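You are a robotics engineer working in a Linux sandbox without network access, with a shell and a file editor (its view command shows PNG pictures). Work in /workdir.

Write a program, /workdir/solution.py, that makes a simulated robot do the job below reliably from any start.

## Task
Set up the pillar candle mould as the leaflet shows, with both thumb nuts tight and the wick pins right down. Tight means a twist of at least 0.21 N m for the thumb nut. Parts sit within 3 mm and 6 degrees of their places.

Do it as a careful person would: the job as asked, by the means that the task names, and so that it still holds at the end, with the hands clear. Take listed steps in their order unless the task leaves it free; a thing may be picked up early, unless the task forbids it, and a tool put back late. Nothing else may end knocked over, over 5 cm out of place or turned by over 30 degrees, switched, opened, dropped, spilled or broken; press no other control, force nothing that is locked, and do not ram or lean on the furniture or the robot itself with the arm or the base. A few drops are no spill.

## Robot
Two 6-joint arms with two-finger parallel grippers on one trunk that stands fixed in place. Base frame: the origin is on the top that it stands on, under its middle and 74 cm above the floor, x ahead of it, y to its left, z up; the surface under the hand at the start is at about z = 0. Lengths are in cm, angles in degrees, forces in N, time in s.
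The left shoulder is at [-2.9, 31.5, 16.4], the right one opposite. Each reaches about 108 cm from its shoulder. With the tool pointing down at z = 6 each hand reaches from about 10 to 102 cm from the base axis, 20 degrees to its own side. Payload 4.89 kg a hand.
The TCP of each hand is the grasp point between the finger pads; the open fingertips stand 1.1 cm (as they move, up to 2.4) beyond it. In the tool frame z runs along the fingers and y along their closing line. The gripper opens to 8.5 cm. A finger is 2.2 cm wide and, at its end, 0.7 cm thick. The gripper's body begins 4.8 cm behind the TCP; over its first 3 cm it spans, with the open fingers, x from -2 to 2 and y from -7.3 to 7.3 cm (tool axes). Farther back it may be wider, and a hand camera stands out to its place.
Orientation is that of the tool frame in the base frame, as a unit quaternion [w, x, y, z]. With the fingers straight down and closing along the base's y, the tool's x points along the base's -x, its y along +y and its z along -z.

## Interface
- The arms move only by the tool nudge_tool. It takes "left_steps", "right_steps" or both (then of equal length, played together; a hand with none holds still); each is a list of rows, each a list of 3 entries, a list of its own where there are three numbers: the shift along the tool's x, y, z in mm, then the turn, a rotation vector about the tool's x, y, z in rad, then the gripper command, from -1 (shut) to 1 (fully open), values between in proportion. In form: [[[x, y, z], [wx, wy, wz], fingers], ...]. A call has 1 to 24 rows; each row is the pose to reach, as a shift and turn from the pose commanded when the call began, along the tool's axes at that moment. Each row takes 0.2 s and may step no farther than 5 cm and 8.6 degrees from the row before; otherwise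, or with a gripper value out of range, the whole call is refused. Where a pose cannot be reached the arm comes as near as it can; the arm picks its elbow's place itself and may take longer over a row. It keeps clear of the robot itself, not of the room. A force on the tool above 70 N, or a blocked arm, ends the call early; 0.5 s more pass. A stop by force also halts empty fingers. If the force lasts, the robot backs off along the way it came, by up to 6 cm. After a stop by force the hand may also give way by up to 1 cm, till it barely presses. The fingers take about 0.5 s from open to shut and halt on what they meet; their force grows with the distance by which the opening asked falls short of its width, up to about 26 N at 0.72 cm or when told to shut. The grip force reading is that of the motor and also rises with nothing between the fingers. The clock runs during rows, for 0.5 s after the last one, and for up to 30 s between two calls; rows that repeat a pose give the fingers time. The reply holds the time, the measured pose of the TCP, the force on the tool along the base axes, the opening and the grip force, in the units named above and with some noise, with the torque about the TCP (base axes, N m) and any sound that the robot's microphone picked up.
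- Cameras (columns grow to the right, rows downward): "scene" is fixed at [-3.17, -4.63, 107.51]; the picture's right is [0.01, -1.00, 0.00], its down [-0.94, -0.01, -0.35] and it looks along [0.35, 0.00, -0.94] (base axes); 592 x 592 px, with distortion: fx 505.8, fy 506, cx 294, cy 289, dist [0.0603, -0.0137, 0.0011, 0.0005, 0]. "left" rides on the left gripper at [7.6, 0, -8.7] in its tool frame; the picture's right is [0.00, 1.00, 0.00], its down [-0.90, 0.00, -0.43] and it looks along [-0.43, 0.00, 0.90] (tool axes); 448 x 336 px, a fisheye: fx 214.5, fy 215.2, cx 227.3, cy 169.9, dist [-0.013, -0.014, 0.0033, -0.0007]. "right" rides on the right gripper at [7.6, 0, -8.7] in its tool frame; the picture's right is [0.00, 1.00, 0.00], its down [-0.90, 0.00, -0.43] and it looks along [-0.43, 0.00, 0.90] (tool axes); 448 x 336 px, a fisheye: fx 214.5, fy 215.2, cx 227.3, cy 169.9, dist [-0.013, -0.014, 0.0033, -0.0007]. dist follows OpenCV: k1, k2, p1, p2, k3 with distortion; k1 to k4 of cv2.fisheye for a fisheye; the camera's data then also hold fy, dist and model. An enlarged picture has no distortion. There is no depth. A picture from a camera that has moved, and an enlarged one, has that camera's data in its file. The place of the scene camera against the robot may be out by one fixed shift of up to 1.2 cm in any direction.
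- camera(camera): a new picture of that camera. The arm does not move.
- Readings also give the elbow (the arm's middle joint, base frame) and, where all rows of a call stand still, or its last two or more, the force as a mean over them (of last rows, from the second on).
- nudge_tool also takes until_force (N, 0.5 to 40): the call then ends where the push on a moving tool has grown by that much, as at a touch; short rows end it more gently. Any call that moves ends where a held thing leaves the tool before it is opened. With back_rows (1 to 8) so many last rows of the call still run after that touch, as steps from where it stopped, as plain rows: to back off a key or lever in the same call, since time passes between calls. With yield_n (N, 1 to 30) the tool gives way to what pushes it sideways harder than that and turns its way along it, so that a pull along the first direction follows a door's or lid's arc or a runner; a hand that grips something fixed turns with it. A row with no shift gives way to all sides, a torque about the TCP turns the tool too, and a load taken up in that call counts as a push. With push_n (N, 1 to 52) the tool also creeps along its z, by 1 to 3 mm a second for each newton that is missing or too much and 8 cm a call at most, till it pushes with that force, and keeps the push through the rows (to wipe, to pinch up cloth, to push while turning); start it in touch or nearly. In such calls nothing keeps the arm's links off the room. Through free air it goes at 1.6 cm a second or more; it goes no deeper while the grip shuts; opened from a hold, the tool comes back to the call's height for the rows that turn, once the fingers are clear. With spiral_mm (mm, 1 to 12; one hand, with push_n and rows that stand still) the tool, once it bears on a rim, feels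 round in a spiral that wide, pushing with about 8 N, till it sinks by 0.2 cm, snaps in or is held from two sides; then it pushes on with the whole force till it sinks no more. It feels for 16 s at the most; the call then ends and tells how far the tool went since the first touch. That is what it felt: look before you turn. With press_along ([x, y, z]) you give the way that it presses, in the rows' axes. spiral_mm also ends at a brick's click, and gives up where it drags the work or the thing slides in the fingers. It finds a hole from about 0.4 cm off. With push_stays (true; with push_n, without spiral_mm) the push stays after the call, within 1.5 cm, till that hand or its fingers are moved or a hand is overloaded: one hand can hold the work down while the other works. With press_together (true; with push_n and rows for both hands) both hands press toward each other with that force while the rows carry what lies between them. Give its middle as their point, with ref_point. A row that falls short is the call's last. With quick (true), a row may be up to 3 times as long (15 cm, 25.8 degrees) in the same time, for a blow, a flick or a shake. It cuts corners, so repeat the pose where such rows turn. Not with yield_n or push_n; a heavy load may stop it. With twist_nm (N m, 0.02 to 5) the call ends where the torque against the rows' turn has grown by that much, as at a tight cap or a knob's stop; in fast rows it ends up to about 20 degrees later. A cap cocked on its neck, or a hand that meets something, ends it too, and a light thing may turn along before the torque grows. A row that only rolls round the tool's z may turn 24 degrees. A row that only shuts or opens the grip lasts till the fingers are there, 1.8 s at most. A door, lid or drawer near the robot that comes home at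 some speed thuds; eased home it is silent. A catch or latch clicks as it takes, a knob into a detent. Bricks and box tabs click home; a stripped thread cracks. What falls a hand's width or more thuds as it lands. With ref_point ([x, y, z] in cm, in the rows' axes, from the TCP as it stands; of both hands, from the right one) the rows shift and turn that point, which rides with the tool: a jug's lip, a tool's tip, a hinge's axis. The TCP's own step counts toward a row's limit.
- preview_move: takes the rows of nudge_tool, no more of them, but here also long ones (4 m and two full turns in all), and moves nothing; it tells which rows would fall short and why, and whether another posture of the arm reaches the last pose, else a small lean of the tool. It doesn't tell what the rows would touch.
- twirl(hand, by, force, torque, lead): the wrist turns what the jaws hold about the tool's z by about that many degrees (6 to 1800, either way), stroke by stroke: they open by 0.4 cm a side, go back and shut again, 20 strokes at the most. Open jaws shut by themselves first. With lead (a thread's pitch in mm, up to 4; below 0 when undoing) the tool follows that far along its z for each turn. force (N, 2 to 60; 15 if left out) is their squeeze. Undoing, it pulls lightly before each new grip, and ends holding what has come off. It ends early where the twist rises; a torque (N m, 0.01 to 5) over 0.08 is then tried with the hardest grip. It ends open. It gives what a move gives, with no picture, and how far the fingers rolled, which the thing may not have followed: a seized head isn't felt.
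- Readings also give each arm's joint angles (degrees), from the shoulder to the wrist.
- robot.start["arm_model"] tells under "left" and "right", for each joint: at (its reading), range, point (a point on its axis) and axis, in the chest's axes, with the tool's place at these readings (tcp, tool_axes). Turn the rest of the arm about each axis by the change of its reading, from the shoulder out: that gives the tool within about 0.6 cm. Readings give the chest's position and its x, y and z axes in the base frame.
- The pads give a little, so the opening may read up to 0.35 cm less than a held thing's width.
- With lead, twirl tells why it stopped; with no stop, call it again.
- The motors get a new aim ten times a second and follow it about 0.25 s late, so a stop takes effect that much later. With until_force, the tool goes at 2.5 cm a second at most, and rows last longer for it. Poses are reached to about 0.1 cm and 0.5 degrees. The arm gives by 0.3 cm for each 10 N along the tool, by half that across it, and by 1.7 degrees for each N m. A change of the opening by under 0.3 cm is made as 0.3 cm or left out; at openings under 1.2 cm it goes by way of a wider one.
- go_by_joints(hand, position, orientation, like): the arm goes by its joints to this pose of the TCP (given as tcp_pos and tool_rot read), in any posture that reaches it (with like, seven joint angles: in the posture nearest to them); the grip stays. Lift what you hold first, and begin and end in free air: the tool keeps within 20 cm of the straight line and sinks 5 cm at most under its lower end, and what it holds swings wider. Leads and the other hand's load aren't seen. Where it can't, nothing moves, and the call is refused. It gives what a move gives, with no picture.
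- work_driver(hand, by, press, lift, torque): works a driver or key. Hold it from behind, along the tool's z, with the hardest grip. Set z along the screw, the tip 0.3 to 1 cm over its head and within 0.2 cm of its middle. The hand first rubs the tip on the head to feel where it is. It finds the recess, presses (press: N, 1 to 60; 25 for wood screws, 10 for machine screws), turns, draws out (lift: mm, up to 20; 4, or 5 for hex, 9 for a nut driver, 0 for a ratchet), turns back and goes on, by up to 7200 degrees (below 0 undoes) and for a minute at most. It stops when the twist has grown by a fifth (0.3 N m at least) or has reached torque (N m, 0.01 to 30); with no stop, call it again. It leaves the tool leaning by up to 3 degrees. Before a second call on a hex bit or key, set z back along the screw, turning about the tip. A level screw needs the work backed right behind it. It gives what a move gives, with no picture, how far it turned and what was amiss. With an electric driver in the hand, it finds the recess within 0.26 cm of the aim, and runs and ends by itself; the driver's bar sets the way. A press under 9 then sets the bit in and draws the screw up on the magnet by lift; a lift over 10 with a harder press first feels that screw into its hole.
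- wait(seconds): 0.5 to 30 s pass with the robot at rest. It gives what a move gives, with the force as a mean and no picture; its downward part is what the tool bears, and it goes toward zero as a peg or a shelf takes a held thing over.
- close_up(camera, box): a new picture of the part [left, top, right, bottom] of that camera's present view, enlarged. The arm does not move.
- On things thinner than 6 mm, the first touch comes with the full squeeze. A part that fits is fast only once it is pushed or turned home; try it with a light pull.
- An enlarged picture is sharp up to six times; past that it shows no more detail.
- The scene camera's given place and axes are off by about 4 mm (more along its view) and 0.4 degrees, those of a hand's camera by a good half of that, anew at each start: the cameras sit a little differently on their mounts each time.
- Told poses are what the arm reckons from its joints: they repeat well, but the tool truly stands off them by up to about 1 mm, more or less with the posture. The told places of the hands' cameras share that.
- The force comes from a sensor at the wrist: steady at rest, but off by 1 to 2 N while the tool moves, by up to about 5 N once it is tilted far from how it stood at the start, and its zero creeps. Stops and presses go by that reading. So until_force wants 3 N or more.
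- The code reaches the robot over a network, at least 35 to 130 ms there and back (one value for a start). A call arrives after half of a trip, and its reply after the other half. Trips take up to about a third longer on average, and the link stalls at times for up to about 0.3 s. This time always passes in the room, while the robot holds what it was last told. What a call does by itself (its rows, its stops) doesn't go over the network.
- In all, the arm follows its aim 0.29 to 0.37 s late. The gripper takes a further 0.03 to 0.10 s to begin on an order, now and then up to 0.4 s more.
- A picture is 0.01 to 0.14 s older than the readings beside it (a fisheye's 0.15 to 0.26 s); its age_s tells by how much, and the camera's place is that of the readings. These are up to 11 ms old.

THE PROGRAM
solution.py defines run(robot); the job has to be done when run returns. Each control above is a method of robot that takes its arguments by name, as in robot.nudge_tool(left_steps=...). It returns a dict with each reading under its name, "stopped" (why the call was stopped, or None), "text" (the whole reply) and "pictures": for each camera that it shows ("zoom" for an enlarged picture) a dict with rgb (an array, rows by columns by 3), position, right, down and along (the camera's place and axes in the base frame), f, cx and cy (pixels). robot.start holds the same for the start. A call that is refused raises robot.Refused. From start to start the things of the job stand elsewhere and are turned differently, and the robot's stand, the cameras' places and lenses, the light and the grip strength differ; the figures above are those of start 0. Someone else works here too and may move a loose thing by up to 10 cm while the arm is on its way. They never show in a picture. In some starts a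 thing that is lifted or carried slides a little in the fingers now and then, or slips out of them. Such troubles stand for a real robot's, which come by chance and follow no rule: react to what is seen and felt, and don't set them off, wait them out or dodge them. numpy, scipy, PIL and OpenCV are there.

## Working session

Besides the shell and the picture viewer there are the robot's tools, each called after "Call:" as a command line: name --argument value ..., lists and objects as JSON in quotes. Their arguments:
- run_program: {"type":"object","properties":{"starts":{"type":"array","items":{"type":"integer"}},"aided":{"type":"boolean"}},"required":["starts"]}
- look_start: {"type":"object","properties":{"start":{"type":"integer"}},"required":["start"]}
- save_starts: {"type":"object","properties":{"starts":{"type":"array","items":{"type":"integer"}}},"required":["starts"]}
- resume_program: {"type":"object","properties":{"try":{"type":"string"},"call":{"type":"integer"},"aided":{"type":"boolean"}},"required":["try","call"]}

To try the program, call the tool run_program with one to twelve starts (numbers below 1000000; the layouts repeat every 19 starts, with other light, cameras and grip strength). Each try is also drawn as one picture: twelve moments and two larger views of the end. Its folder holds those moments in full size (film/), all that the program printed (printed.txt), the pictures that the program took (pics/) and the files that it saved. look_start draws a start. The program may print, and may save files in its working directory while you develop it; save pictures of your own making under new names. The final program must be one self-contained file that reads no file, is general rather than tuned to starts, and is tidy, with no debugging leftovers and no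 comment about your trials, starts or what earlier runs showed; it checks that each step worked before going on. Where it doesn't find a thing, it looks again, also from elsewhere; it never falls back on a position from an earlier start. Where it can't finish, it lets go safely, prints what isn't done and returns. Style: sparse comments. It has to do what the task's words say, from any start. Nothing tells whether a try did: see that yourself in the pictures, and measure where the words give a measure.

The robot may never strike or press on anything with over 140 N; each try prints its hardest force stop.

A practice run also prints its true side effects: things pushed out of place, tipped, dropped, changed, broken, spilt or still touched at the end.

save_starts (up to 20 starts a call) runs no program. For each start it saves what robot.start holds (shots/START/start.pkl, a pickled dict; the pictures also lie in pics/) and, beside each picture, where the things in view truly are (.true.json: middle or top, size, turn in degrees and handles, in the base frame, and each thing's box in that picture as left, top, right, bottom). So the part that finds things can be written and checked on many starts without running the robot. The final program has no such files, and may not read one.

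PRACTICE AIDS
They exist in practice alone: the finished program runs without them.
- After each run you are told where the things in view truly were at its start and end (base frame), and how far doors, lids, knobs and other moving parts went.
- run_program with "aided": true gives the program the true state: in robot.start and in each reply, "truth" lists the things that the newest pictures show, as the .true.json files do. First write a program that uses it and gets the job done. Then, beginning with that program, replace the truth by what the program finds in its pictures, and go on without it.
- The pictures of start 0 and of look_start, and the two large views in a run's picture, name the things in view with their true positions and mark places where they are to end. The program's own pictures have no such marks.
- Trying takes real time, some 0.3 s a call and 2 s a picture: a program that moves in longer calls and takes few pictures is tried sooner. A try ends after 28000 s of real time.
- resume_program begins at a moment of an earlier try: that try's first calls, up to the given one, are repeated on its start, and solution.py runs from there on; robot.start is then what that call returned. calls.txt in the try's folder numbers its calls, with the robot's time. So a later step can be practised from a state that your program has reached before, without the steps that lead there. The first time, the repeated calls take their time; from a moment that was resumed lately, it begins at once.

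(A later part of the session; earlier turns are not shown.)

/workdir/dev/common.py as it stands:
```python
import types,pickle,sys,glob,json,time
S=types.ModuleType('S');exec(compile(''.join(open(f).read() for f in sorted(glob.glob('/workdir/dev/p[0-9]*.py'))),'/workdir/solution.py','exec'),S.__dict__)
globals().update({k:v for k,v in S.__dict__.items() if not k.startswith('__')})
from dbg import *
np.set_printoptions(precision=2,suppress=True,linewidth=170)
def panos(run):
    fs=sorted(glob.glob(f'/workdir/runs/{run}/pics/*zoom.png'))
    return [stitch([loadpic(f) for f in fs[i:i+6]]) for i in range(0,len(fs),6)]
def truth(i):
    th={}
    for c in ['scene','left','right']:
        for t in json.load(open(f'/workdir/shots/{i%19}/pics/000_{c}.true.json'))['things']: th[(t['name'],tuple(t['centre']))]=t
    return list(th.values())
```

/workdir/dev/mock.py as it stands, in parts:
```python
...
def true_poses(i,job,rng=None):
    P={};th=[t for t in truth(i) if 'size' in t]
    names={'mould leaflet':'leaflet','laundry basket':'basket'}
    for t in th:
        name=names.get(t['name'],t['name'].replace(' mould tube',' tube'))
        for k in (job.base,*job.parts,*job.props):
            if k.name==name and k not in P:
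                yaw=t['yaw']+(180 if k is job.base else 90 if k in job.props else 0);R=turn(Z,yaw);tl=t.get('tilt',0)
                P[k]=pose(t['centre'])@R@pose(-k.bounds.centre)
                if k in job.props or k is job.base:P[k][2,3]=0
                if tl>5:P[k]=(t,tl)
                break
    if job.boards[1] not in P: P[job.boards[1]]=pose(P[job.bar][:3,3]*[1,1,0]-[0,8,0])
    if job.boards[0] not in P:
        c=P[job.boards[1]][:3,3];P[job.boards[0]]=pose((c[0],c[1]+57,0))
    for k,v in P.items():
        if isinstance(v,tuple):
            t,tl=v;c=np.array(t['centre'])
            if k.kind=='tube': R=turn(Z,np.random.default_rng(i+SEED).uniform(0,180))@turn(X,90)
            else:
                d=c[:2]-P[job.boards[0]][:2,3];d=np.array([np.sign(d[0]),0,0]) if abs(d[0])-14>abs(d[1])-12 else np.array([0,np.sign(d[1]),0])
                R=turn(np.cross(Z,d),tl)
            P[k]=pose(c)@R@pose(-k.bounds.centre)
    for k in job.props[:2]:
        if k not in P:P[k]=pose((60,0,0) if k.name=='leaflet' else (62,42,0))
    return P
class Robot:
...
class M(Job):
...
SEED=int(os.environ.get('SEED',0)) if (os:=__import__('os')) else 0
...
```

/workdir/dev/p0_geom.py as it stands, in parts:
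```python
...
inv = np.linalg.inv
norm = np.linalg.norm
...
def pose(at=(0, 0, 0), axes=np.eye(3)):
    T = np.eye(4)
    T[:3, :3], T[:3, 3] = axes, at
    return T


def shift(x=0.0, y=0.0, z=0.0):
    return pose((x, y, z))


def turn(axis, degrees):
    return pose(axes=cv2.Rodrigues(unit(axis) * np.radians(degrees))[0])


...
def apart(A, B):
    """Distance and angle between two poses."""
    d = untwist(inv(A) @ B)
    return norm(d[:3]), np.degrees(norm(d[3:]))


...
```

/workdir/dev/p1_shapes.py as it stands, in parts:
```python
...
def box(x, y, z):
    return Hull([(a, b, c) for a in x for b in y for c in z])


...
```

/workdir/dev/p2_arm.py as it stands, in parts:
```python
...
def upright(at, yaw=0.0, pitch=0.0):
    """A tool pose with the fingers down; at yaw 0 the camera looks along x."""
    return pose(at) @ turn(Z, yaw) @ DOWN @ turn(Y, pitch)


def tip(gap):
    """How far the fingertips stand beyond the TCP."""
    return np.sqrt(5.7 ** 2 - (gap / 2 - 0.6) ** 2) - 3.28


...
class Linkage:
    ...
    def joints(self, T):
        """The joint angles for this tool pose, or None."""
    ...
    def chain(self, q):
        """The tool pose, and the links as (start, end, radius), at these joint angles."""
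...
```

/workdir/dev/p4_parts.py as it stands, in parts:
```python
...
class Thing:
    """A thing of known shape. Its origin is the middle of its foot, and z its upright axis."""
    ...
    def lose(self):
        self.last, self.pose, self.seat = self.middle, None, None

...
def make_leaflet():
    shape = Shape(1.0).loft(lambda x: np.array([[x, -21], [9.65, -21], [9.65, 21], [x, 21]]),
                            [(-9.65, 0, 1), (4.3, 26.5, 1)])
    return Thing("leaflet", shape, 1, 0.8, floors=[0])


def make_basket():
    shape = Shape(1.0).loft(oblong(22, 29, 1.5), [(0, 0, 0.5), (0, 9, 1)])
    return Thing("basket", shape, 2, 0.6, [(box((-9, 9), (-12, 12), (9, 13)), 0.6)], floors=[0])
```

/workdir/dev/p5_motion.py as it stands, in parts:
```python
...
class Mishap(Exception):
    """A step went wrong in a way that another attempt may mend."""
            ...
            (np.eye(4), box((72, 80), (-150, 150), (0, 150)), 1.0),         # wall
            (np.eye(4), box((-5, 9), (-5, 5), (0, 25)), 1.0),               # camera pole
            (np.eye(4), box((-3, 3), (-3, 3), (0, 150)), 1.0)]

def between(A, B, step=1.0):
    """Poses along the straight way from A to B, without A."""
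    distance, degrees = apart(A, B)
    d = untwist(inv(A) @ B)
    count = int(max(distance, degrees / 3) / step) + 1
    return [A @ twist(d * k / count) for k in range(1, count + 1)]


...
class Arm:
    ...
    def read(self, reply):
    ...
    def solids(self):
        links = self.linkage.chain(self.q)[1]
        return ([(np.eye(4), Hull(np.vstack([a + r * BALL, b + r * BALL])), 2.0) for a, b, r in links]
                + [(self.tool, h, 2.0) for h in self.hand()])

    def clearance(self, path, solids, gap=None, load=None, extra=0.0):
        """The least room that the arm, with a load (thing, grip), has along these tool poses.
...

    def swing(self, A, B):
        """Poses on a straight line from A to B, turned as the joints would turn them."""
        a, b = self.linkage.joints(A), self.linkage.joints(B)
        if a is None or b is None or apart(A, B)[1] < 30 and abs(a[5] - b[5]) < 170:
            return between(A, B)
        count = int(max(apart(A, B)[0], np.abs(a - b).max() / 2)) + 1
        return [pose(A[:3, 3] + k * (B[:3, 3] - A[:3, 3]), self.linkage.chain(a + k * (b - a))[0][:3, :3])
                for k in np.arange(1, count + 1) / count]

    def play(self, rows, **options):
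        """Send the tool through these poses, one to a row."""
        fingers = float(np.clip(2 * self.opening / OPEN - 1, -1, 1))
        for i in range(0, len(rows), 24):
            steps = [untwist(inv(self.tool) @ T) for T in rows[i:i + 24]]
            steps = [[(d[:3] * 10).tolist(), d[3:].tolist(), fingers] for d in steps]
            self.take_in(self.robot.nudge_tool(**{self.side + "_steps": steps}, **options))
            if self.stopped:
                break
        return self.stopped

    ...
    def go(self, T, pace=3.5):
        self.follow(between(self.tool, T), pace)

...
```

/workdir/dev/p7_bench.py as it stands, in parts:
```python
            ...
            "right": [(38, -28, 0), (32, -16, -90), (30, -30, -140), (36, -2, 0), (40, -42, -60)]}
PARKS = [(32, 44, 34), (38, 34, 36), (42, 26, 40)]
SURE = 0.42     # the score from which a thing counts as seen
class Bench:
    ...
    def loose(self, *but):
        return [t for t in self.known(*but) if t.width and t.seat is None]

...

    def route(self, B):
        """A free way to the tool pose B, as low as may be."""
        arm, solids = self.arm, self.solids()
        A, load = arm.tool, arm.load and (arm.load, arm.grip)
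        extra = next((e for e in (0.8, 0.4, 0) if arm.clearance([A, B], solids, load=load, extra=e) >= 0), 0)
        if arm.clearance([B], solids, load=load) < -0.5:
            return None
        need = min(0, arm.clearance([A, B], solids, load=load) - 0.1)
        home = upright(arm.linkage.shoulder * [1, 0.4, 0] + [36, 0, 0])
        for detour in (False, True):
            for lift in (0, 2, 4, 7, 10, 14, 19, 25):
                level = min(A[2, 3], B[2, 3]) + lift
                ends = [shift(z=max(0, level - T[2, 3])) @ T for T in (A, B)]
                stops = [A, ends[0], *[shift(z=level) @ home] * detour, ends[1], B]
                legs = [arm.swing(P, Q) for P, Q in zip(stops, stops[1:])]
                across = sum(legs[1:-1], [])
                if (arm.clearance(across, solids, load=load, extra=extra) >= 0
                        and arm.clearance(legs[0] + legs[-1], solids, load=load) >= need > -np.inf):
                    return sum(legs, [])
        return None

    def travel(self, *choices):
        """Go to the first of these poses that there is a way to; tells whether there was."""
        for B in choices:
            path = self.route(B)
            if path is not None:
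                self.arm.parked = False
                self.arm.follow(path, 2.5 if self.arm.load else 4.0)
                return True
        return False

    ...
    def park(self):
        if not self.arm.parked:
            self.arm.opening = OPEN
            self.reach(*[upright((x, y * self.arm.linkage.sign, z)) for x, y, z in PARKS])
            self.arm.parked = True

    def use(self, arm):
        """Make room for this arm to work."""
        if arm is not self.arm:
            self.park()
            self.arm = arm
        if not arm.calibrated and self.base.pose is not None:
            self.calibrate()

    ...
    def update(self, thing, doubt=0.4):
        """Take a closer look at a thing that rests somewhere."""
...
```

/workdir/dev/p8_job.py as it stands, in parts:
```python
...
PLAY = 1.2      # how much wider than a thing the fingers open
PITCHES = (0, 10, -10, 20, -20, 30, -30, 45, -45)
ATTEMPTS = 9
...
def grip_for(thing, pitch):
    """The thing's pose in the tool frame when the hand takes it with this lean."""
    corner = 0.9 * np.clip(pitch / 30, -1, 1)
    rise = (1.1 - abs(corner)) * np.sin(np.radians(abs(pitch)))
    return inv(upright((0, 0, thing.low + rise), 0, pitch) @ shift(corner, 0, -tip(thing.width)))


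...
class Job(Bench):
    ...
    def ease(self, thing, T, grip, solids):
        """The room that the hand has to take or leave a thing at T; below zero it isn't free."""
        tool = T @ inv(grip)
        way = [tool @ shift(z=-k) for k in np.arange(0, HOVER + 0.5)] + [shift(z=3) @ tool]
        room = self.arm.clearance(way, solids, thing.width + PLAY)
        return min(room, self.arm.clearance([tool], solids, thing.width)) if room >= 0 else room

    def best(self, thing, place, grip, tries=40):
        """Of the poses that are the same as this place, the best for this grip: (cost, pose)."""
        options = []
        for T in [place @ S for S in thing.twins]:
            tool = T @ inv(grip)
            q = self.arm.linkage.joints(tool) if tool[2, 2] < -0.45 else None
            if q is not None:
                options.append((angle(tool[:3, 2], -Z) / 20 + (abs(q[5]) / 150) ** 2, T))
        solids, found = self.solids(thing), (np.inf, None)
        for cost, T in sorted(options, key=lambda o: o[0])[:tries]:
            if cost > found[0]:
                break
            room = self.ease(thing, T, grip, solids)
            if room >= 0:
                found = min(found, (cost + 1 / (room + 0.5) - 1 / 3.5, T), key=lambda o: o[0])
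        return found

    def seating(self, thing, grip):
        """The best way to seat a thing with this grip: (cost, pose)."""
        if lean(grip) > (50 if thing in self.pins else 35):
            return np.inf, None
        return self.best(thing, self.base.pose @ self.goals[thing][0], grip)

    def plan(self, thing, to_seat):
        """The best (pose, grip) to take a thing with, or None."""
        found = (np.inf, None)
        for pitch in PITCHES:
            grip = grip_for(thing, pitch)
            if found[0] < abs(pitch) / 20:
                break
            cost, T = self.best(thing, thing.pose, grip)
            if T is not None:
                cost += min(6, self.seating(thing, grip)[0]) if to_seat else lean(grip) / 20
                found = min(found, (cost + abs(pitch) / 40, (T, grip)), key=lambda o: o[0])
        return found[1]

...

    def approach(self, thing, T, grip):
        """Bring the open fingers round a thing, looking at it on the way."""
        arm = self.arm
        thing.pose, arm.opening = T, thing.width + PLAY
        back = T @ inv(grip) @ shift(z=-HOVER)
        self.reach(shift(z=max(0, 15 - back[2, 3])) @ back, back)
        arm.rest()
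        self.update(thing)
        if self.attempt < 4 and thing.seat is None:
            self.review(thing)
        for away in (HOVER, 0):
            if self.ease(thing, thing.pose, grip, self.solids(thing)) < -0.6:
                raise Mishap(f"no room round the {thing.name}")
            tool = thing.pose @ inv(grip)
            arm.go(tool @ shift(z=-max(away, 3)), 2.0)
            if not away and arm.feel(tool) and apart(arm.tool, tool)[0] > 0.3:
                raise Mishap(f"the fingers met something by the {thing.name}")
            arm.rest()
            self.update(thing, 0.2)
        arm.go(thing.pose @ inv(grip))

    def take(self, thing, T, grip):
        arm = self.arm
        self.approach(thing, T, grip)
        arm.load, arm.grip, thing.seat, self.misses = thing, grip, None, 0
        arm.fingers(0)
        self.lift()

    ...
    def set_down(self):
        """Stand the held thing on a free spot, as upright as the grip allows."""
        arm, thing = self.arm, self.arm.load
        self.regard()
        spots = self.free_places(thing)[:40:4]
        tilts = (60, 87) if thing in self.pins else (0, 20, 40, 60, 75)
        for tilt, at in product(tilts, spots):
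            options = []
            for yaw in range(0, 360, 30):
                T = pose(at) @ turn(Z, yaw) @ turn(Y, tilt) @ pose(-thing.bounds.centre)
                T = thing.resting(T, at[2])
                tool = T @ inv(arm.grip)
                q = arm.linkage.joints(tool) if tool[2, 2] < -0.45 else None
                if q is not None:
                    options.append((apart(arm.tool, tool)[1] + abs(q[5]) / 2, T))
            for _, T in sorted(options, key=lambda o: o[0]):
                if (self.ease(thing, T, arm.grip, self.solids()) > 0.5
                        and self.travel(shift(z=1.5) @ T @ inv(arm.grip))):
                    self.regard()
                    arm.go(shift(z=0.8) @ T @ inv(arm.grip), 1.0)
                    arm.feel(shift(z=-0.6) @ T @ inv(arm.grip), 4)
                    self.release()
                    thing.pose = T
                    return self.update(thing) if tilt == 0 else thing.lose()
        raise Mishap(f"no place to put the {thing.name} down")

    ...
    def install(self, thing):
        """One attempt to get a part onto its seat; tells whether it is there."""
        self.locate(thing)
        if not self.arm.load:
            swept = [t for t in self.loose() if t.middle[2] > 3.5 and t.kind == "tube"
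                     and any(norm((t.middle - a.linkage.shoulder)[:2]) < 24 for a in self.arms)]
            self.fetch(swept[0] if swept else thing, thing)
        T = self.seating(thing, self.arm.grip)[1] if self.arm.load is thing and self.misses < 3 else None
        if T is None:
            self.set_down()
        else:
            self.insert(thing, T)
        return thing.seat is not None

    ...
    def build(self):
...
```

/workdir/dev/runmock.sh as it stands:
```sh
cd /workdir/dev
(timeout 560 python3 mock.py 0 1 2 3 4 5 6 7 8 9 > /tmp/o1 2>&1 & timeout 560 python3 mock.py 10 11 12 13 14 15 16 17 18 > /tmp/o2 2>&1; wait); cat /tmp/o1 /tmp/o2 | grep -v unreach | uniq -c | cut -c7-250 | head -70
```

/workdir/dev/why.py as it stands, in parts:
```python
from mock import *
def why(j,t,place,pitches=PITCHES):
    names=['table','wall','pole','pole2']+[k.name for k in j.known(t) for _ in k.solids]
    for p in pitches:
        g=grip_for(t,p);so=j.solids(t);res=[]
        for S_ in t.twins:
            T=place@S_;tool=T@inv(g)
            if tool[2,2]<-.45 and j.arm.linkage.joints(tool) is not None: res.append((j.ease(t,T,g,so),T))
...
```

```bash
cd /workdir/dev; python3 - <<'E'
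from common import *
print([t for t in truth(3) if 'shirt' in t['name']][0].get('top_z'))
s=open('p5_motion.py').read()
s=s.replace('''            (np.eye(4), box((-5, 9), (-5, 5), (0, 25)), 1.0),               # camera pole
            (np.eye(4), box((-3, 3), (-3, 3), (0, 150)), 1.0)]''','''            (np.eye(4), box((-12, 6.8), (-4, 4), (0, 12)), 0.8),            # camera stand
            (np.eye(4), box((-30, 0.5), (-2, 2), (0, 150)), 0.8)]''')
open('p5_motion.py','w').write(s)
s=open('p4_parts.py').read()
s=s.replace('''Thing("basket", shape, 2, 0.6, [(box((-9, 9), (-12, 12), (9, 13)), 0.6)], floors=[0])''','''Thing("basket", shape, 2, 0.45, floors=[0])''').replace('"leaflet", shape, 1, 0.8','"leaflet", shape, 1, 0.6')
open('p4_parts.py','w').write(s)
s=open('p8_job.py').read()
s=s.replace("PITCHES = (0, 10, -10, 20, -20, 30, -30, 45, -45)","PITCHES = (0, 10, -10, 20, -20, 30, -30, 45, -45, 55, -55, 70, -70, 90, -90)")
s=s.replace('''    return inv(upright((0, 0, thing.low + rise), 0, pitch) @ shift(corner, 0, -tip(thing.width)))''','''    depth = np.clip(abs(pitch) / 45 - 1, 0, 1) * min(1.2, thing.width / 2 - 0.3)
    return inv(upright((0, 0, thing.low + rise), 0, pitch) @ shift(corner, 0, depth - tip(thing.width)))''')
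s=s.replace('''        room = self.arm.clearance(way, solids, thing.width + PLAY)
''','''        room = self.arm.clearance(way, solids + [(T, h, 0.02) for h in thing.shape.hulls], thing.width + PLAY)
''')
s=s.replace("def best(self, thing, place, grip, tries=40):","def best(self, thing, place, grip, but=()):").replace("solids, found = self.solids(thing), (np.inf, None)","solids, found = self.solids(thing, *but), (np.inf, None)").replace("key=lambda o: o[0])[:tries]:","key=lambda o: o[0]):")
a=s.index("    def plan(");b=s.index("    def approach(")
s=s[:a]+'''    def plan(self, thing, to_seat, but=()):
        """The best (pose, grip) to take a thing with, or None."""
        found = (np.inf, None)
        for pitch in PITCHES:
            grip = grip_for(thing, pitch)
            least = abs(pitch) / 20 + max(0, abs(pitch) - 45) / 5
            if found[0] < least:
                break
            cost, T = self.best(thing, thing.pose, grip, but)
            if T is not None:
                cost += min(5, self.seating(thing, grip)[0]) if to_seat else 0
                found = min(found, (cost + least, (T, grip)), key=lambda o: o[0])
        return found[1]

    def fetch(self, thing, due):
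        """Pick up a thing, or else a part that is in the way of it."""
        for arm in sorted(self.arms, key=lambda a: norm(thing.middle - a.linkage.shoulder) - 15 * (a is self.arm)):
            self.use(arm)
            plan = self.plan(thing, thing is due)
            if plan:
                return self.take(thing, *plan)
            ideal = self.plan(thing, False, self.loose())
            for t in self.loose(thing) if ideal else ():
                if self.ease(thing, *ideal, [(t.pose, *solid) for solid in t.solids]) < 0:
                    plan = self.plan(t, False)
                    if plan:
                        return self.take(t, *plan)
        thing.lose()
        raise Mishap(f"the hands can't get at the {thing.name}")

'''+s[b:]
s=s.replace("        tilts = (60, 87) if thing in self.pins else (0, 20, 40, 60, 75)\n","        tilts = {\"pin\": (87, -87, 60, -60), \"tube\": (0, 90, -90)}.get(thing.kind, (0, 30, -30, 60, -60, 75, -75))\n")
s=s.replace("shoulder)[:2]) < 24 for","shoulder)[:2]) < 22.5 for")
s=s.replace("return self.update(thing) if tilt == 0 else thing.lose()","return self.update(thing) if tilt % 90 == 0 else thing.lose()")
open('p8_job.py','w').write(s)
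s=open('mock.py').read()
s=s.replace("R=turn(Z,np.random.default_rng(i+SEED).uniform(0,180))","R=turn(Z,np.random.default_rng(i+SEED).uniform(0,180) if SEED else t['yaw'])")
s=s.replace("else (62,42,0))","else (P[job.props[0]][0,3]+1.5,max(41.5,P[job.props[0]][1,3]+38),0))").replace("pose((60,0,0) if","pose((57,0,0) if")
open('mock.py','w').write(s)
E
bash runmock.sh
```

```text
13.2
1 0 cpu 5 t 498 L:rose/10 L:hese/10 L:sqse L:rotu L:hetu L:sqtu R:clba R:thnu R:thnu R:wipi R:wipi R:wipi
1 1 cpu 6 t 508 L:rose/10 L:hese L:sqse L:rotu L:hetu L:sqtu/30 R:clba R:thnu/10 R:thnu R:wipi R:wipi R:wipi
1 2 cpu 6 t 540 L:rotu/20 >(36,46) L:rose L:hese L:sqse L:rotu L:hetu L:sqtu R:clba R:thnu/20 R:thnu R:wipi/10 R:wipi R:wipi
1 3 cpu 6 t 524 L:rotu/20 >(24,14) L:rose/20 L:hese L:sqse L:rotu L:hetu L:sqtu R:clba R:thnu R:thnu R:wipi R:wipi R:wipi
1 4 cpu 6 t 541 L:rotu/30 >(34,50) L:rose/10 L:hese L:sqse L:rotu L:hetu L:sqtu R:clba R:thnu R:thnu R:wipi R:wipi R:wipi
1 5 cpu 6 t 543 L:rotu/45 >(42,4) L:rose/30 L:hese L:sqse/10 L:rotu L:hetu L:sqtu/30 R:clba R:thnu R:thnu R:wipi R:wipi R:wipi
9 tightening the thumb nut: no room round the thumb nut
1 STUCK tightening the thumb nut
1 6 cpu 6 t 340 L:rotu/45 >(24,6) L:rose/30 L:hese L:sqse/10 L:rotu L:hetu L:sqtu R:clba R:thnu R:thnu/10
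1 7 cpu 8 t 603 L:rose/20 L:hese L:sqse L:rotu/70 >(34,50) L:rotu/55 >(44,10) L:rotu L:hetu L:sqtu/70 >(32,14) L:sqtu/30 R:clba R:thnu R:thnu R:wipi R:wipi R:wipi
1 8 cpu 6 t 519 L:rotu/20 >(36,48) L:rose L:hese/30 L:sqse L:rotu L:hetu L:sqtu R:clba R:thnu/20 R:thnu R:wipi/10 R:wipi R:wipi
1 9 cpu 6 t 541 L:rotu/30 >(40,-6) L:rose/20 L:hese L:sqse L:rotu L:hetu L:sqtu R:clba R:thnu/10 R:thnu R:wipi R:wipi R:wipi
3 placing the round seal: no free way for the left arm
1 10 cpu 13 t 548 L:rotu/10 >(24,16) L:rose/20 L:hese L:sqse/10 L:rotu L:hetu L:sqtu/30 R:clba R:thnu R:thnu R:wipi R:wipi R:wipi
1 11 cpu 6 t 537 L:rotu/20 >(36,42) L:rose L:hese L:sqse/10 L:rotu L:hetu L:sqtu R:clba R:thnu R:thnu R:wipi R:wipi R:wipi
1 12 cpu 6 t 546 L:rotu/20 >(34,50) L:rose/10 L:hese L:sqse L:rotu L:hetu L:sqtu/70 >(40,50) L:sqtu/30 R:clba R:thnu R:thnu R:wipi R:wipi R:wipi
1 13 cpu 5 t 526 L:rotu/10 >(36,44) L:rose L:hese L:sqse L:rotu L:hetu L:sqtu R:clba R:thnu/10 R:thnu R:wipi R:wipi R:wipi
1 14 cpu 29 t 566 L:rose/10 L:hese L:sqse L:rotu/55 >(24,10) L:rotu/45 >(24,10) L:rotu L:hetu L:sqtu/30 R:clba R:thnu R:thnu R:wipi R:wipi R:wipi
5 placing the round tube: no place to put the round tube down
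1 15 cpu 283 t 600 L:rose L:hese L:sqtu >(34,50) L:sqse L:rotu/45 >(48,8) L:rotu L:hetu L:sqtu R:clba R:thnu R:thnu R:wipi R:wipi R:wipi
9 placing the round tube: no free way for the left arm
1 STUCK placing the round tube
1 16 cpu 22 t 152 L:rose/45 >(30,16) L:rose L:hese L:sqse L:rotu/90 L:rotu/90 L:rotu/90 L:rotu/90 L:rotu/90 L:rotu/90 L:rotu/90 L:rotu/90 L:rotu/90
1 17 cpu 4 t 504 L:rose L:hese L:sqse L:rotu L:hetu L:sqtu R:clba R:thnu R:thnu R:wipi R:wipi R:wipi
1 18 cpu 4 t 508 L:rose/20 L:hese L:sqse L:rotu L:hetu L:sqtu R:clba R:thnu R:thnu R:wipi R:wipi R:wipi
```

```bash
cd /workdir/dev; python3 - <<'E'
s=open('p4_parts.py').read()
s=s.replace('''Thing("basket", shape, 2, 0.45, floors=[0])''','''Thing("basket", shape, 2, 0.45, [(box((-8.5, 8.5), (-12, 12), (9, 13.5)), 0.45)], floors=[0])''')
open('p4_parts.py','w').write(s)
E
cat > t5.py <<'E'
from why import *
class D(M):
    def route(s,B):
        p=M.route(s,B)
        if p is None and s.n<3:
            s.n+=1;a=s.arm;so=s.solids();ld=a.load and (a.load,a.grip);A=a.tool
            print('noroute',s.o[-1:],bool(ld),'A',A[:3,3],A[:3,2],a.linkage.joints(A),round(a.clearance([A],so,load=ld),1),'B',B[:3,3],B[:3,2],a.linkage.joints(B),round(a.clearance([B],so,load=ld),1),round(a.clearance([B],[],load=ld),1))
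            print('   upA',[round(float(a.clearance([shift(z=k)@A],so,load=ld)),1) for k in (2,5,10,15,20)],'upB',[round(float(a.clearance([shift(z=k)@B],so,load=ld)),1) for k in (2,5,10,15,20)])
            if s.n==3: raise KeyboardInterrupt
        return p
    def screw(s,nut,*a):
        if s.best(nut,nut.pose,grip_for(nut,0))[1] is None: print(nut.middle);why(s,nut,nut.pose,[0]);raise KeyboardInterrupt
        return M.screw(s,nut,*a)
for i in map(int,sys.argv[1:]):
    r=Robot(i);j=r.job=D(r);r.P=true_poses(i,j);j.o=[];j.n=0;print(i)
    try:j.build()
    except (Stuck,KeyboardInterrupt):pass
E
python3 t5.py 6 10 14 15 16 2>&1 | cut -c1-300
```

```text
6
[23.2  19.21 12.4 ]
    0 12 -0.1 own 3.0 [('arm', -0.1)]
10
noroute ['L:rose/20'] True A [18.47 34.44  6.47] [-0.32  0.12 -0.94] [ -8.9  -37.89 154.73  99.16  99.51 152.59] 0.2 B [36.3   5.25  6.67] [ 0.3  -0.17 -0.94] [ 35.27   8.53 137.27 165.69  92.14   5.9 ] 3.0 3.0
   upA [0.1, -0.3, -0.2, -0.1, 1.6] upB [3.0, 3.0, 3.0, 3.0, 3.0]
noroute ['L:rose/20'] True A [18.47 34.44  6.47] [-0.32  0.12 -0.94] [ -8.9  -37.89 154.73  99.16  99.51 152.59] 0.2 B [36.3   5.25  7.67] [ 0.3  -0.17 -0.94] [ 35.27   6.92 136.76 163.57  92.14   5.9 ] 3.0 3.0
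   upA [0.1, -0.3, -0.2, -0.1, 1.6] upB [3.0, 3.0, 3.0, 3.0, 3.0]
noroute ['L:rose/20'] True A [18.47 34.44  6.47] [-0.32  0.12 -0.94] [ -8.9  -37.89 154.73  99.16  99.51 152.59] 0.2 B [36.3   5.25  9.17] [ 0.3  -0.17 -0.94] [ 35.27   4.61 135.91 160.41  92.14   5.9 ] 3.0 3.0
   upA [0.1, -0.3, -0.2, -0.1, 1.6] upB [3.0, 3.0, 3.0, 3.0, 3.0]
14
noroute ['L:rotu/55'] True A [20.   29.95  6.48] [-0.57 -0.01 -0.82] [ -3.3  -14.78 145.28  95.52  91.32  -1.89] 1.5 B [23.51  9.15  8.85] [ 0.41  0.71 -0.57] [ 66.    18.24 116.52  94.76 131.51 141.71] 1.9 1.9
   upA [0.5, -0.8, -1.4, -1.3, 0.6] upB [1.9, 1.9, 1.8, 1.8, 1.9]
noroute ['L:rotu/55'] True A [20.   29.95  6.48] [-0.57 -0.01 -0.82] [ -3.3  -14.78 145.28  95.52  91.32  -1.89] 1.5 B [24.    9.02  8.85] [ 0.    0.82 -0.57] [ 57.28  24.15 105.04  78.95 116.28 159.77] 2.0 2.7
   upA [0.5, -0.8, -1.4, -1.3, 0.6] upB [2.7, 2.7, 2.7, 2.7, 2.7]
noroute ['L:rotu/55'] True A [20.   29.95  6.48] [-0.57 -0.01 -0.82] [ -3.3  -14.78 145.28  95.52  91.32  -1.89] 1.5 B [24.98 10.    8.85] [-0.82  0.   -0.57] [  24.07   18.08  113.73   79.3    70.49 -165.63] 2.1 3.0
   upA [0.5, -0.8, -1.4, -1.3, 0.6] upB [3.0, 3.0, 3.0, 3.0, 3.0]
15
noroute ['L:rotu/45'] True A [18.78 31.45  6.33] [-0.63 -0.35 -0.7 ] [-24.06 -14.29 148.32  88.27  86.56 169.34] 0.2 B [48.42  7.27  9.16] [-0.35  0.61 -0.71] [ 33.33  39.08  75.76  73.05 108.51 -19.55] 1.8 3.0
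   upA [-1.1, -3.1, -5.3, -4.4, -2.8] upB [3.0, 3.0, 2.8, 2.6, 2.1]
noroute ['L:rotu/45'] True A [18.78 31.45  6.33] [-0.63 -0.35 -0.7 ] [-24.06 -14.29 148.32  88.27  86.56 169.34] 0.2 B [47.27  7.58  9.16] [ 0.61  0.35 -0.71] [  43.     22.92  122.03  161.24  132.55 -113.38] 1.2 1.2
   upA [-1.1, -3.1, -5.3, -4.4, -2.8] upB [1.2, 1.2, 1.2, 1.2, 1.2]
noroute ['L:rotu/45'] True A [18.78 31.45  6.33] [-0.63 -0.35 -0.7 ] [-24.06 -14.29 148.32  88.27  86.56 169.34] 0.2 B [47.16  8.    9.16] [ 0.71 -0.   -0.71] [  35.97   21.89  134.31  195.18  114.54 -152.83] 3.0 3.0
   upA [-1.1, -3.1, -5.3, -4.4, -2.8] upB [3.0, 3.0, 3.0, 3.0, 3.0]
16
noroute ['L:rotu/90'] False A [31.79  2.25  9.11] [-0.  0. -1.] [  40.59    7.38  122.72  130.1    90.   -136.41] 3.0 B [16.28 56.52 15.  ] [-0.32 -0.12 -0.94] [ -76.45  -38.57  143.16   92.93  106.36 -143.76] 2.9 2.9
   upA [3.0, 3.0, 3.0, 3.0, 3.0] upB [3.0, 3.0, 3.0, 3.0, 3.0]
noroute ['L:rotu/90'] False A [31.79  2.25  9.11] [-0.  0. -1.] [  40.59    7.38  122.72  130.1    90.   -136.41] 3.0 B [16.28 56.52  8.04] [-0.32 -0.12 -0.94] [ -76.45  -31.9   152.05  108.49  106.36 -143.76] 2.6 2.6
   upA [3.0, 3.0, 3.0, 3.0, 3.0] upB [2.6, 2.6, 3.0, 3.0, 3.0]
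placing the round tube: no free way for the left arm
noroute ['L:rotu/90'] False A [31.79  2.25 11.11] [-0.  0. -1.] [  40.59    5.41  121.27  126.68   90.   -136.41] 3.0 B [16.28 56.52 15.  ] [-0.32 -0.12 -0.94] [ -76.45  -38.57  143.16   92.93  106.36 -143.76] 2.9 2.9
   upA [3.0, 3.0, 3.0, 3.0, 3.0] upB [3.0, 3.0, 3.0, 3.0, 3.0]
```

```bash
cd /workdir/dev; python3 - <<'E'
s=open('p5_motion.py').read()
a=s.index("    def swing(");b=s.index("    def play(")
s=s[:a]+'''    def swings(self, A, B):
        """Two ways from A to B: on a straight line, and as the joints would go."""
        a, b = self.linkage.joints(A), self.linkage.joints(B)
        count = int(max(apart(A, B)[0], np.abs(a - b).max() / 1.5)) + 1
        shares = np.arange(1, count + 1) / count
        curved = [self.linkage.chain(a + k * (b - a))[0] for k in shares]
        return [pose(A[:3, 3] + k * (B - A)[:3, 3], T[:3, :3]) for k, T in zip(shares, curved)], curved

'''+s[b:]
open('p5_motion.py','w').write(s)
s=open('p7_bench.py').read()
a=s.index("    def route(");b=s.index("    def travel(")
s=s[:a]+'''    def route(self, B):
        """A free way to the tool pose B, as low as may be."""
        arm, solids = self.arm, self.solids()
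        A, load = arm.tool, arm.load and (arm.load, arm.grip)

        def room(path, extra=0.0):
            return arm.clearance(path, solids, load=load, extra=extra)

        def rise(T, level):
            for back in (0, 6, 12):
                P = T @ shift(z=-back)
                leg = [T] + between(T, P) + between(P, shift(z=max(0, level - P[2, 3])) @ P)
                if room(leg) >= min(0, room([T]) - 0.1) > -np.inf and room(leg[-1:]) >= 0:
                    return leg

        if room([B]) < -0.5:
            return None
        for lift in (0, 2, 4, 7, 10, 14, 19, 25):
            up, down = [rise(T, min(A[2, 3], B[2, 3]) + lift) for T in (A, B)]
            if up and down:
                extra = 0.8 if lift < 14 else 0.2
                for across in arm.swings(up[-1], down[-1]):
                    if room(across, extra) >= 0:
                        return up + across + down[::-1]
        return None

'''+s[b:]
s=s.replace('''PARKS = [(32, 44, 34), (38, 34, 36), (42, 26, 40)]''','''PARKS = {"left": [(30, 60, 34), (32, 44, 34), (42, 26, 40)], "right": [(32, -44, 34), (38, -34, 38)]}''')
s=s.replace('''[upright((x, y * self.arm.linkage.sign, z)) for x, y, z in PARKS]''','''[upright(at) for at in PARKS[self.arm.side]]''')
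open('p7_bench.py','w').write(s)
E
bash runmock.sh; for s in 1 2; do SEED=$s python3 mock.py 1 5 7 10 12 14 15 16 2>&1 | grep -v unreach | uniq -c | cut -c7-220 | sed 's/R:clba.*//' > /tmp/s$s & done; wait; cat /tmp/s1 /tmp/s2 | head -40
```

```text
1 0 cpu 6 t 492 L:rose/10 L:hese/10 L:sqse L:rotu L:hetu L:sqtu R:clba R:thnu R:thnu R:wipi R:wipi R:wipi
1 1 cpu 7 t 506 L:rose/10 L:hese L:sqse L:rotu L:hetu L:sqtu/30 R:clba R:thnu/10 R:thnu R:wipi R:wipi R:wipi
1 2 cpu 8 t 539 L:rotu/20 >(36,46) L:rose L:hese L:sqse L:rotu L:hetu L:sqtu R:clba R:thnu/20 R:thnu R:wipi/10 R:wipi R:wipi
1 3 cpu 7 t 514 L:rotu/20 >(24,14) L:rose/20 L:hese L:sqse L:rotu L:hetu L:sqtu R:clba R:thnu R:thnu R:wipi R:wipi R:wipi
1 4 cpu 7 t 537 L:rotu/30 >(34,50) L:rose/10 L:hese L:sqse L:rotu L:hetu L:sqtu R:clba R:thnu R:thnu R:wipi R:wipi R:wipi
1 5 cpu 8 t 538 L:rotu/45 >(42,4) L:rose/30 L:hese L:sqse/10 L:rotu L:hetu L:sqtu/30 R:clba R:thnu R:thnu R:wipi R:wipi R:wipi
9 tightening the thumb nut: no room round the thumb nut
1 STUCK tightening the thumb nut
1 6 cpu 7 t 334 L:rotu/45 >(24,6) L:rose/30 L:hese L:sqse/10 L:rotu L:hetu L:sqtu R:clba R:thnu R:thnu/10
1 7 cpu 10 t 591 L:rose/20 L:hese L:sqse L:rotu/70 >(34,50) L:rotu/55 >(44,10) L:rotu L:hetu L:sqtu/70 >(32,14) L:sqtu/30 R:clba R:thnu R:thnu R:wipi R:wipi R:wipi
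1 8 cpu 7 t 518 L:rotu/20 >(36,48) L:rose L:hese/30 L:sqse L:rotu L:hetu L:sqtu R:clba R:thnu/20 R:thnu R:wipi/10 R:wipi R:wipi
1 9 cpu 8 t 532 L:rotu/30 >(40,-6) L:rose/20 L:hese L:sqse L:rotu L:hetu L:sqtu R:clba R:thnu/10 R:thnu R:wipi R:wipi R:wipi
1 10 cpu 7 t 549 L:rotu/10 >(24,16) L:rose/20 L:hese L:hetu >(34,20) L:sqse L:rotu L:hetu L:sqtu/30 R:clba R:thnu R:thnu R:wipi R:wipi R:wipi
1 11 cpu 7 t 528 L:rotu/20 >(36,42) L:rose L:hese L:sqse/10 L:rotu L:hetu L:sqtu R:clba R:thnu R:thnu R:wipi R:wipi R:wipi
1 12 cpu 6 t 546 L:rotu/20 >(34,50) L:rose/10 L:hese L:sqse L:rotu L:hetu L:sqtu/70 >(40,50) L:sqtu/30 R:clba R:thnu R:thnu R:wipi R:wipi R:wipi
1 13 cpu 7 t 526 L:rotu/10 >(36,44) L:rose L:hese L:sqse L:rotu L:hetu L:sqtu R:clba R:thnu/10 R:thnu R:wipi R:wipi R:wipi
1 14 cpu 7 t 534 L:rose/10 L:hese L:sqse L:rotu/55 >(24,10) L:rotu L:hetu L:sqtu/30 R:clba R:thnu R:thnu R:wipi R:wipi R:wipi
2 placing the round tube: no place to put the round tube down
1 15 cpu 57 t 572 L:rose L:hese L:sqtu >(34,50) L:sqse L:rotu/45 >(48,8) L:rotu L:hetu L:sqtu R:clba R:thnu R:thnu R:wipi R:wipi R:wipi
9 placing the round tube: no free way for the left arm
1 STUCK placing the round tube
1 16 cpu 19 t 144 L:rose/45 >(30,16) L:rose L:hese L:sqse L:rotu/90 L:rotu/90 L:rotu/90 L:rotu/90 L:rotu/90 L:rotu/90 L:rotu/90 L:rotu/90 L:rotu/90
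1 17 cpu 6 t 505 L:rose L:hese L:sqse L:rotu L:hetu L:sqtu R:clba R:thnu R:thnu R:wipi R:wipi R:wipi
1 18 cpu 6 t 508 L:rose/20 L:hese L:sqse L:rotu L:hetu L:sqtu R:clba R:thnu R:thnu R:wipi R:wipi R:wipi
1 1 cpu 7 t 525 L:rose/10 L:hese L:sqse L:rotu L:hetu L:sqtu/45 >(34,50) L:sqtu 
1 STUCK placing the square tube
1 5 cpu 5 t 334 L:rotu/45 >(42,4) L:rose/30 L:hese L:sqse/10 L:rotu L:hetu L:sqtu/90 >(36,50) L:sqtu/70 >(36,50) L:sqtu/70 >(36,50) L:sqtu/70 >(36,50) L:sqtu/70 >(36,50) L:sqtu/70 >(36,50) L:sqtu/70 >(36,50) L:sqtu
1 7 cpu 8 t 560 L:rose/20 L:hese L:sqse L:rotu/55 >(38,48) L:rotu L:hetu L:sqtu/45 >(32,14) L:sqtu 
1 10 cpu 8 t 556 L:rotu/10 >(24,16) L:rose/20 L:hese L:hetu >(34,20) L:sqse L:rotu L:hetu L:sqtu/30 
1 12 cpu 6 t 546 L:rotu/20 >(34,50) L:rose/10 L:hese L:sqse L:rotu L:hetu L:sqtu/45 >(40,50) L:sqtu 
9 placing the round tube: no free way for the left arm
1 STUCK placing the round tube
1 14 cpu 13 t 126 L:rose/10 L:hese L:sqse L:rotu/45 L:rotu/45 L:rotu/45 L:rotu/45 L:rotu/45 L:rotu/45 L:rotu/45 L:rotu/45 L:rotu/45
2 placing the round tube: no place to put the round tube down
1 15 cpu 54 t 566 L:rose L:hese L:sqtu >(34,50) L:sqse L:rotu/55 >(48,8) L:rotu L:hetu L:sqtu 
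9 placing the round tube: no free way for the left arm
1 STUCK placing the round tube
1 16 cpu 18 t 144 L:rose/45 >(30,16) L:rose L:hese L:sqse L:rotu/30 L:rotu/30 L:rotu/30 L:rotu/30 L:rotu/30 L:rotu/30 L:rotu/30 L:rotu/30 L:rotu/30
1 1 cpu 7 t 507 L:rose/10 L:hese L:sqse L:rotu L:hetu L:sqtu/30 
1 STUCK placing the square tube
1 5 cpu 5 t 334 L:rotu/45 >(42,4) L:rose/30 L:hese L:sqse/10 L:rotu L:hetu L:sqtu/90 >(36,50) L:sqtu/90 >(36,50) L:sqtu/90 >(36,50) L:sqtu/90 >(36,50) L:sqtu/90 >(36,50) L:sqtu/90 >(36,50) L:sqtu/90 >(36,50) L:sqtu
1 STUCK placing the square tube
1 7 cpu 7 t 373 L:rose/20 L:hese L:sqse L:rotu/70 >(34,50) L:rotu/55 >(42,4) L:rotu L:hetu L:sqtu/70 >(32,14) L:sqtu/70 >(32,14) L:sqtu/70 >(32,14) L:sqtu/70 >(32,14) L:sqtu/70 >(32,14) L:sqtu/70 >(32,14) L:sqtu/70
1 10 cpu 8 t 558 L:rotu/10 >(24,16) L:rose/20 L:hese L:hetu >(34,20) L:sqse L:rotu L:hetu L:sqtu/30 
9 placing the square tube: no free way for the left arm
1 STUCK placing the square tube
1 12 cpu 10 t 198 L:rotu/20 >(34,50) L:rose/10 L:hese L:sqse L:rotu L:hetu L:sqtu/30 L:sqtu/30 L:sqtu/30 L:sqtu/30 L:sqtu/30 L:sqtu/30 L:sqtu/30 L:sqtu/30 L:sqtu/30
1 14 cpu 8 t 578 L:rose/10 L:hese L:sqse L:rotu/90 >(24,10) L:rotu/55 >(24,10) L:rotu L:hetu L:sqtu/55 >(36,44) L:sqtu 
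1 15 cpu 7 t 555 L:rose L:hese L:sqtu >(34,50) L:sqse L:rotu/45 >(48,8) L:rotu L:hetu L:sqtu 
1 16 cpu 8 t 569 L:rose/45 >(30,16) L:rose L:hese L:sqse L:hetu/10 >(42,18) L:rotu/45 >(30,16) L:rotu L:hetu L:sqtu 
```

```bash
cd /workdir/dev; python3 t5.py 6 15 16 2>&1 | cut -c1-300 | head -14; SEED=2 python3 t5.py 12 2>&1 | cut -c1-300 | head -3;  SEED=1 python3 t5.py 14 2>&1 | cut -c1-300 | head -3
```

```text
6
[23.2  19.21 12.4 ]
    0 12 -0.8 own 3.0 [('arm', -0.8), ('arm', -0.2)]
15
noroute ['L:rotu/45'] True A [18.78 31.45  6.33] [-0.63 -0.35 -0.7 ] [-24.06 -14.29 148.32  88.27  86.56 169.34] 0.2 B [48.42  7.27  9.16] [-0.35  0.61 -0.71] [ 33.33  39.08  75.76  73.05 108.51 -19.55] 1.8 3.0
   upA [-1.1, -3.1, -5.3, -4.4, -2.8] upB [3.0, 3.0, 2.8, 2.6, 2.1]
noroute ['L:rotu/45'] True A [18.78 31.45  6.33] [-0.63 -0.35 -0.7 ] [-24.06 -14.29 148.32  88.27  86.56 169.34] 0.2 B [47.27  7.58  9.16] [ 0.61  0.35 -0.71] [  43.     22.92  122.03  161.24  132.55 -113.38] 1.2 1.2
   upA [-1.1, -3.1, -5.3, -4.4, -2.8] upB [1.2, 1.2, 1.2, 1.2, 1.2]
noroute ['L:rotu/45'] True A [18.78 31.45  6.33] [-0.63 -0.35 -0.7 ] [-24.06 -14.29 148.32  88.27  86.56 169.34] 0.2 B [47.16  8.    9.16] [ 0.71 -0.   -0.71] [  35.97   21.89  134.31  195.18  114.54 -152.83] 3.0 3.0
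   upA [-1.1, -3.1, -5.3, -4.4, -2.8] upB [3.0, 3.0, 3.0, 3.0, 3.0]
16
noroute ['L:rotu/90'] False A [31.79  2.25  9.11] [-0. -0. -1.] [  40.59    7.38  122.72  130.1    90.   -136.41] 3.0 B [16.28 56.52 15.  ] [-0.32 -0.12 -0.94] [ -76.45  -38.57  143.16   92.93  106.36 -143.76] 2.9 2.9
   upA [3.0, 3.0, 3.0, 3.0, 3.0] upB [3.0, 3.0, 3.0, 3.0, 3.0]
noroute ['L:rotu/90'] False A [31.79  2.25  9.11] [-0. -0. -1.] [  40.59    7.38  122.72  130.1    90.   -136.41] 3.0 B [16.28 56.52  8.04] [-0.32 -0.12 -0.94] [ -76.45  -31.9   152.05  108.49  106.36 -143.76] 2.6 2.6
12
noroute ['L:sqtu/30'] False A [35.4   1.5  14.26] [-0.  0. -1.] [ 38.51   6.24 114.76 121.    90.    12.51] 3.0 B [43.49 42.26 15.  ] [ 0.44  0.75 -0.5 ] [   8.99    9.24  149.77  191.33  143.72 -128.13] -0.0 -0.0
   upA [3.0, 3.0, 3.0, 3.0, 3.0] upB [-0.0, -0.0, -0.0, -0.0, -0.0]
14
noroute ['L:rotu/45'] False A [24.57 -5.58  9.11] [ 0. -0. -1.] [ 53.47  12.   116.99 128.99  90.    66.47] 3.0 B [11.62 25.32 15.  ] [ 0.51  0.5  -0.7 ] [ 76.28 -23.15 142.07  91.08 128.05 116.59] 2.2 2.2
   upA [3.0, 3.0, 3.0, 3.0, 3.0] upB [2.2, 2.2, 2.2, 2.2, 2.2]
```

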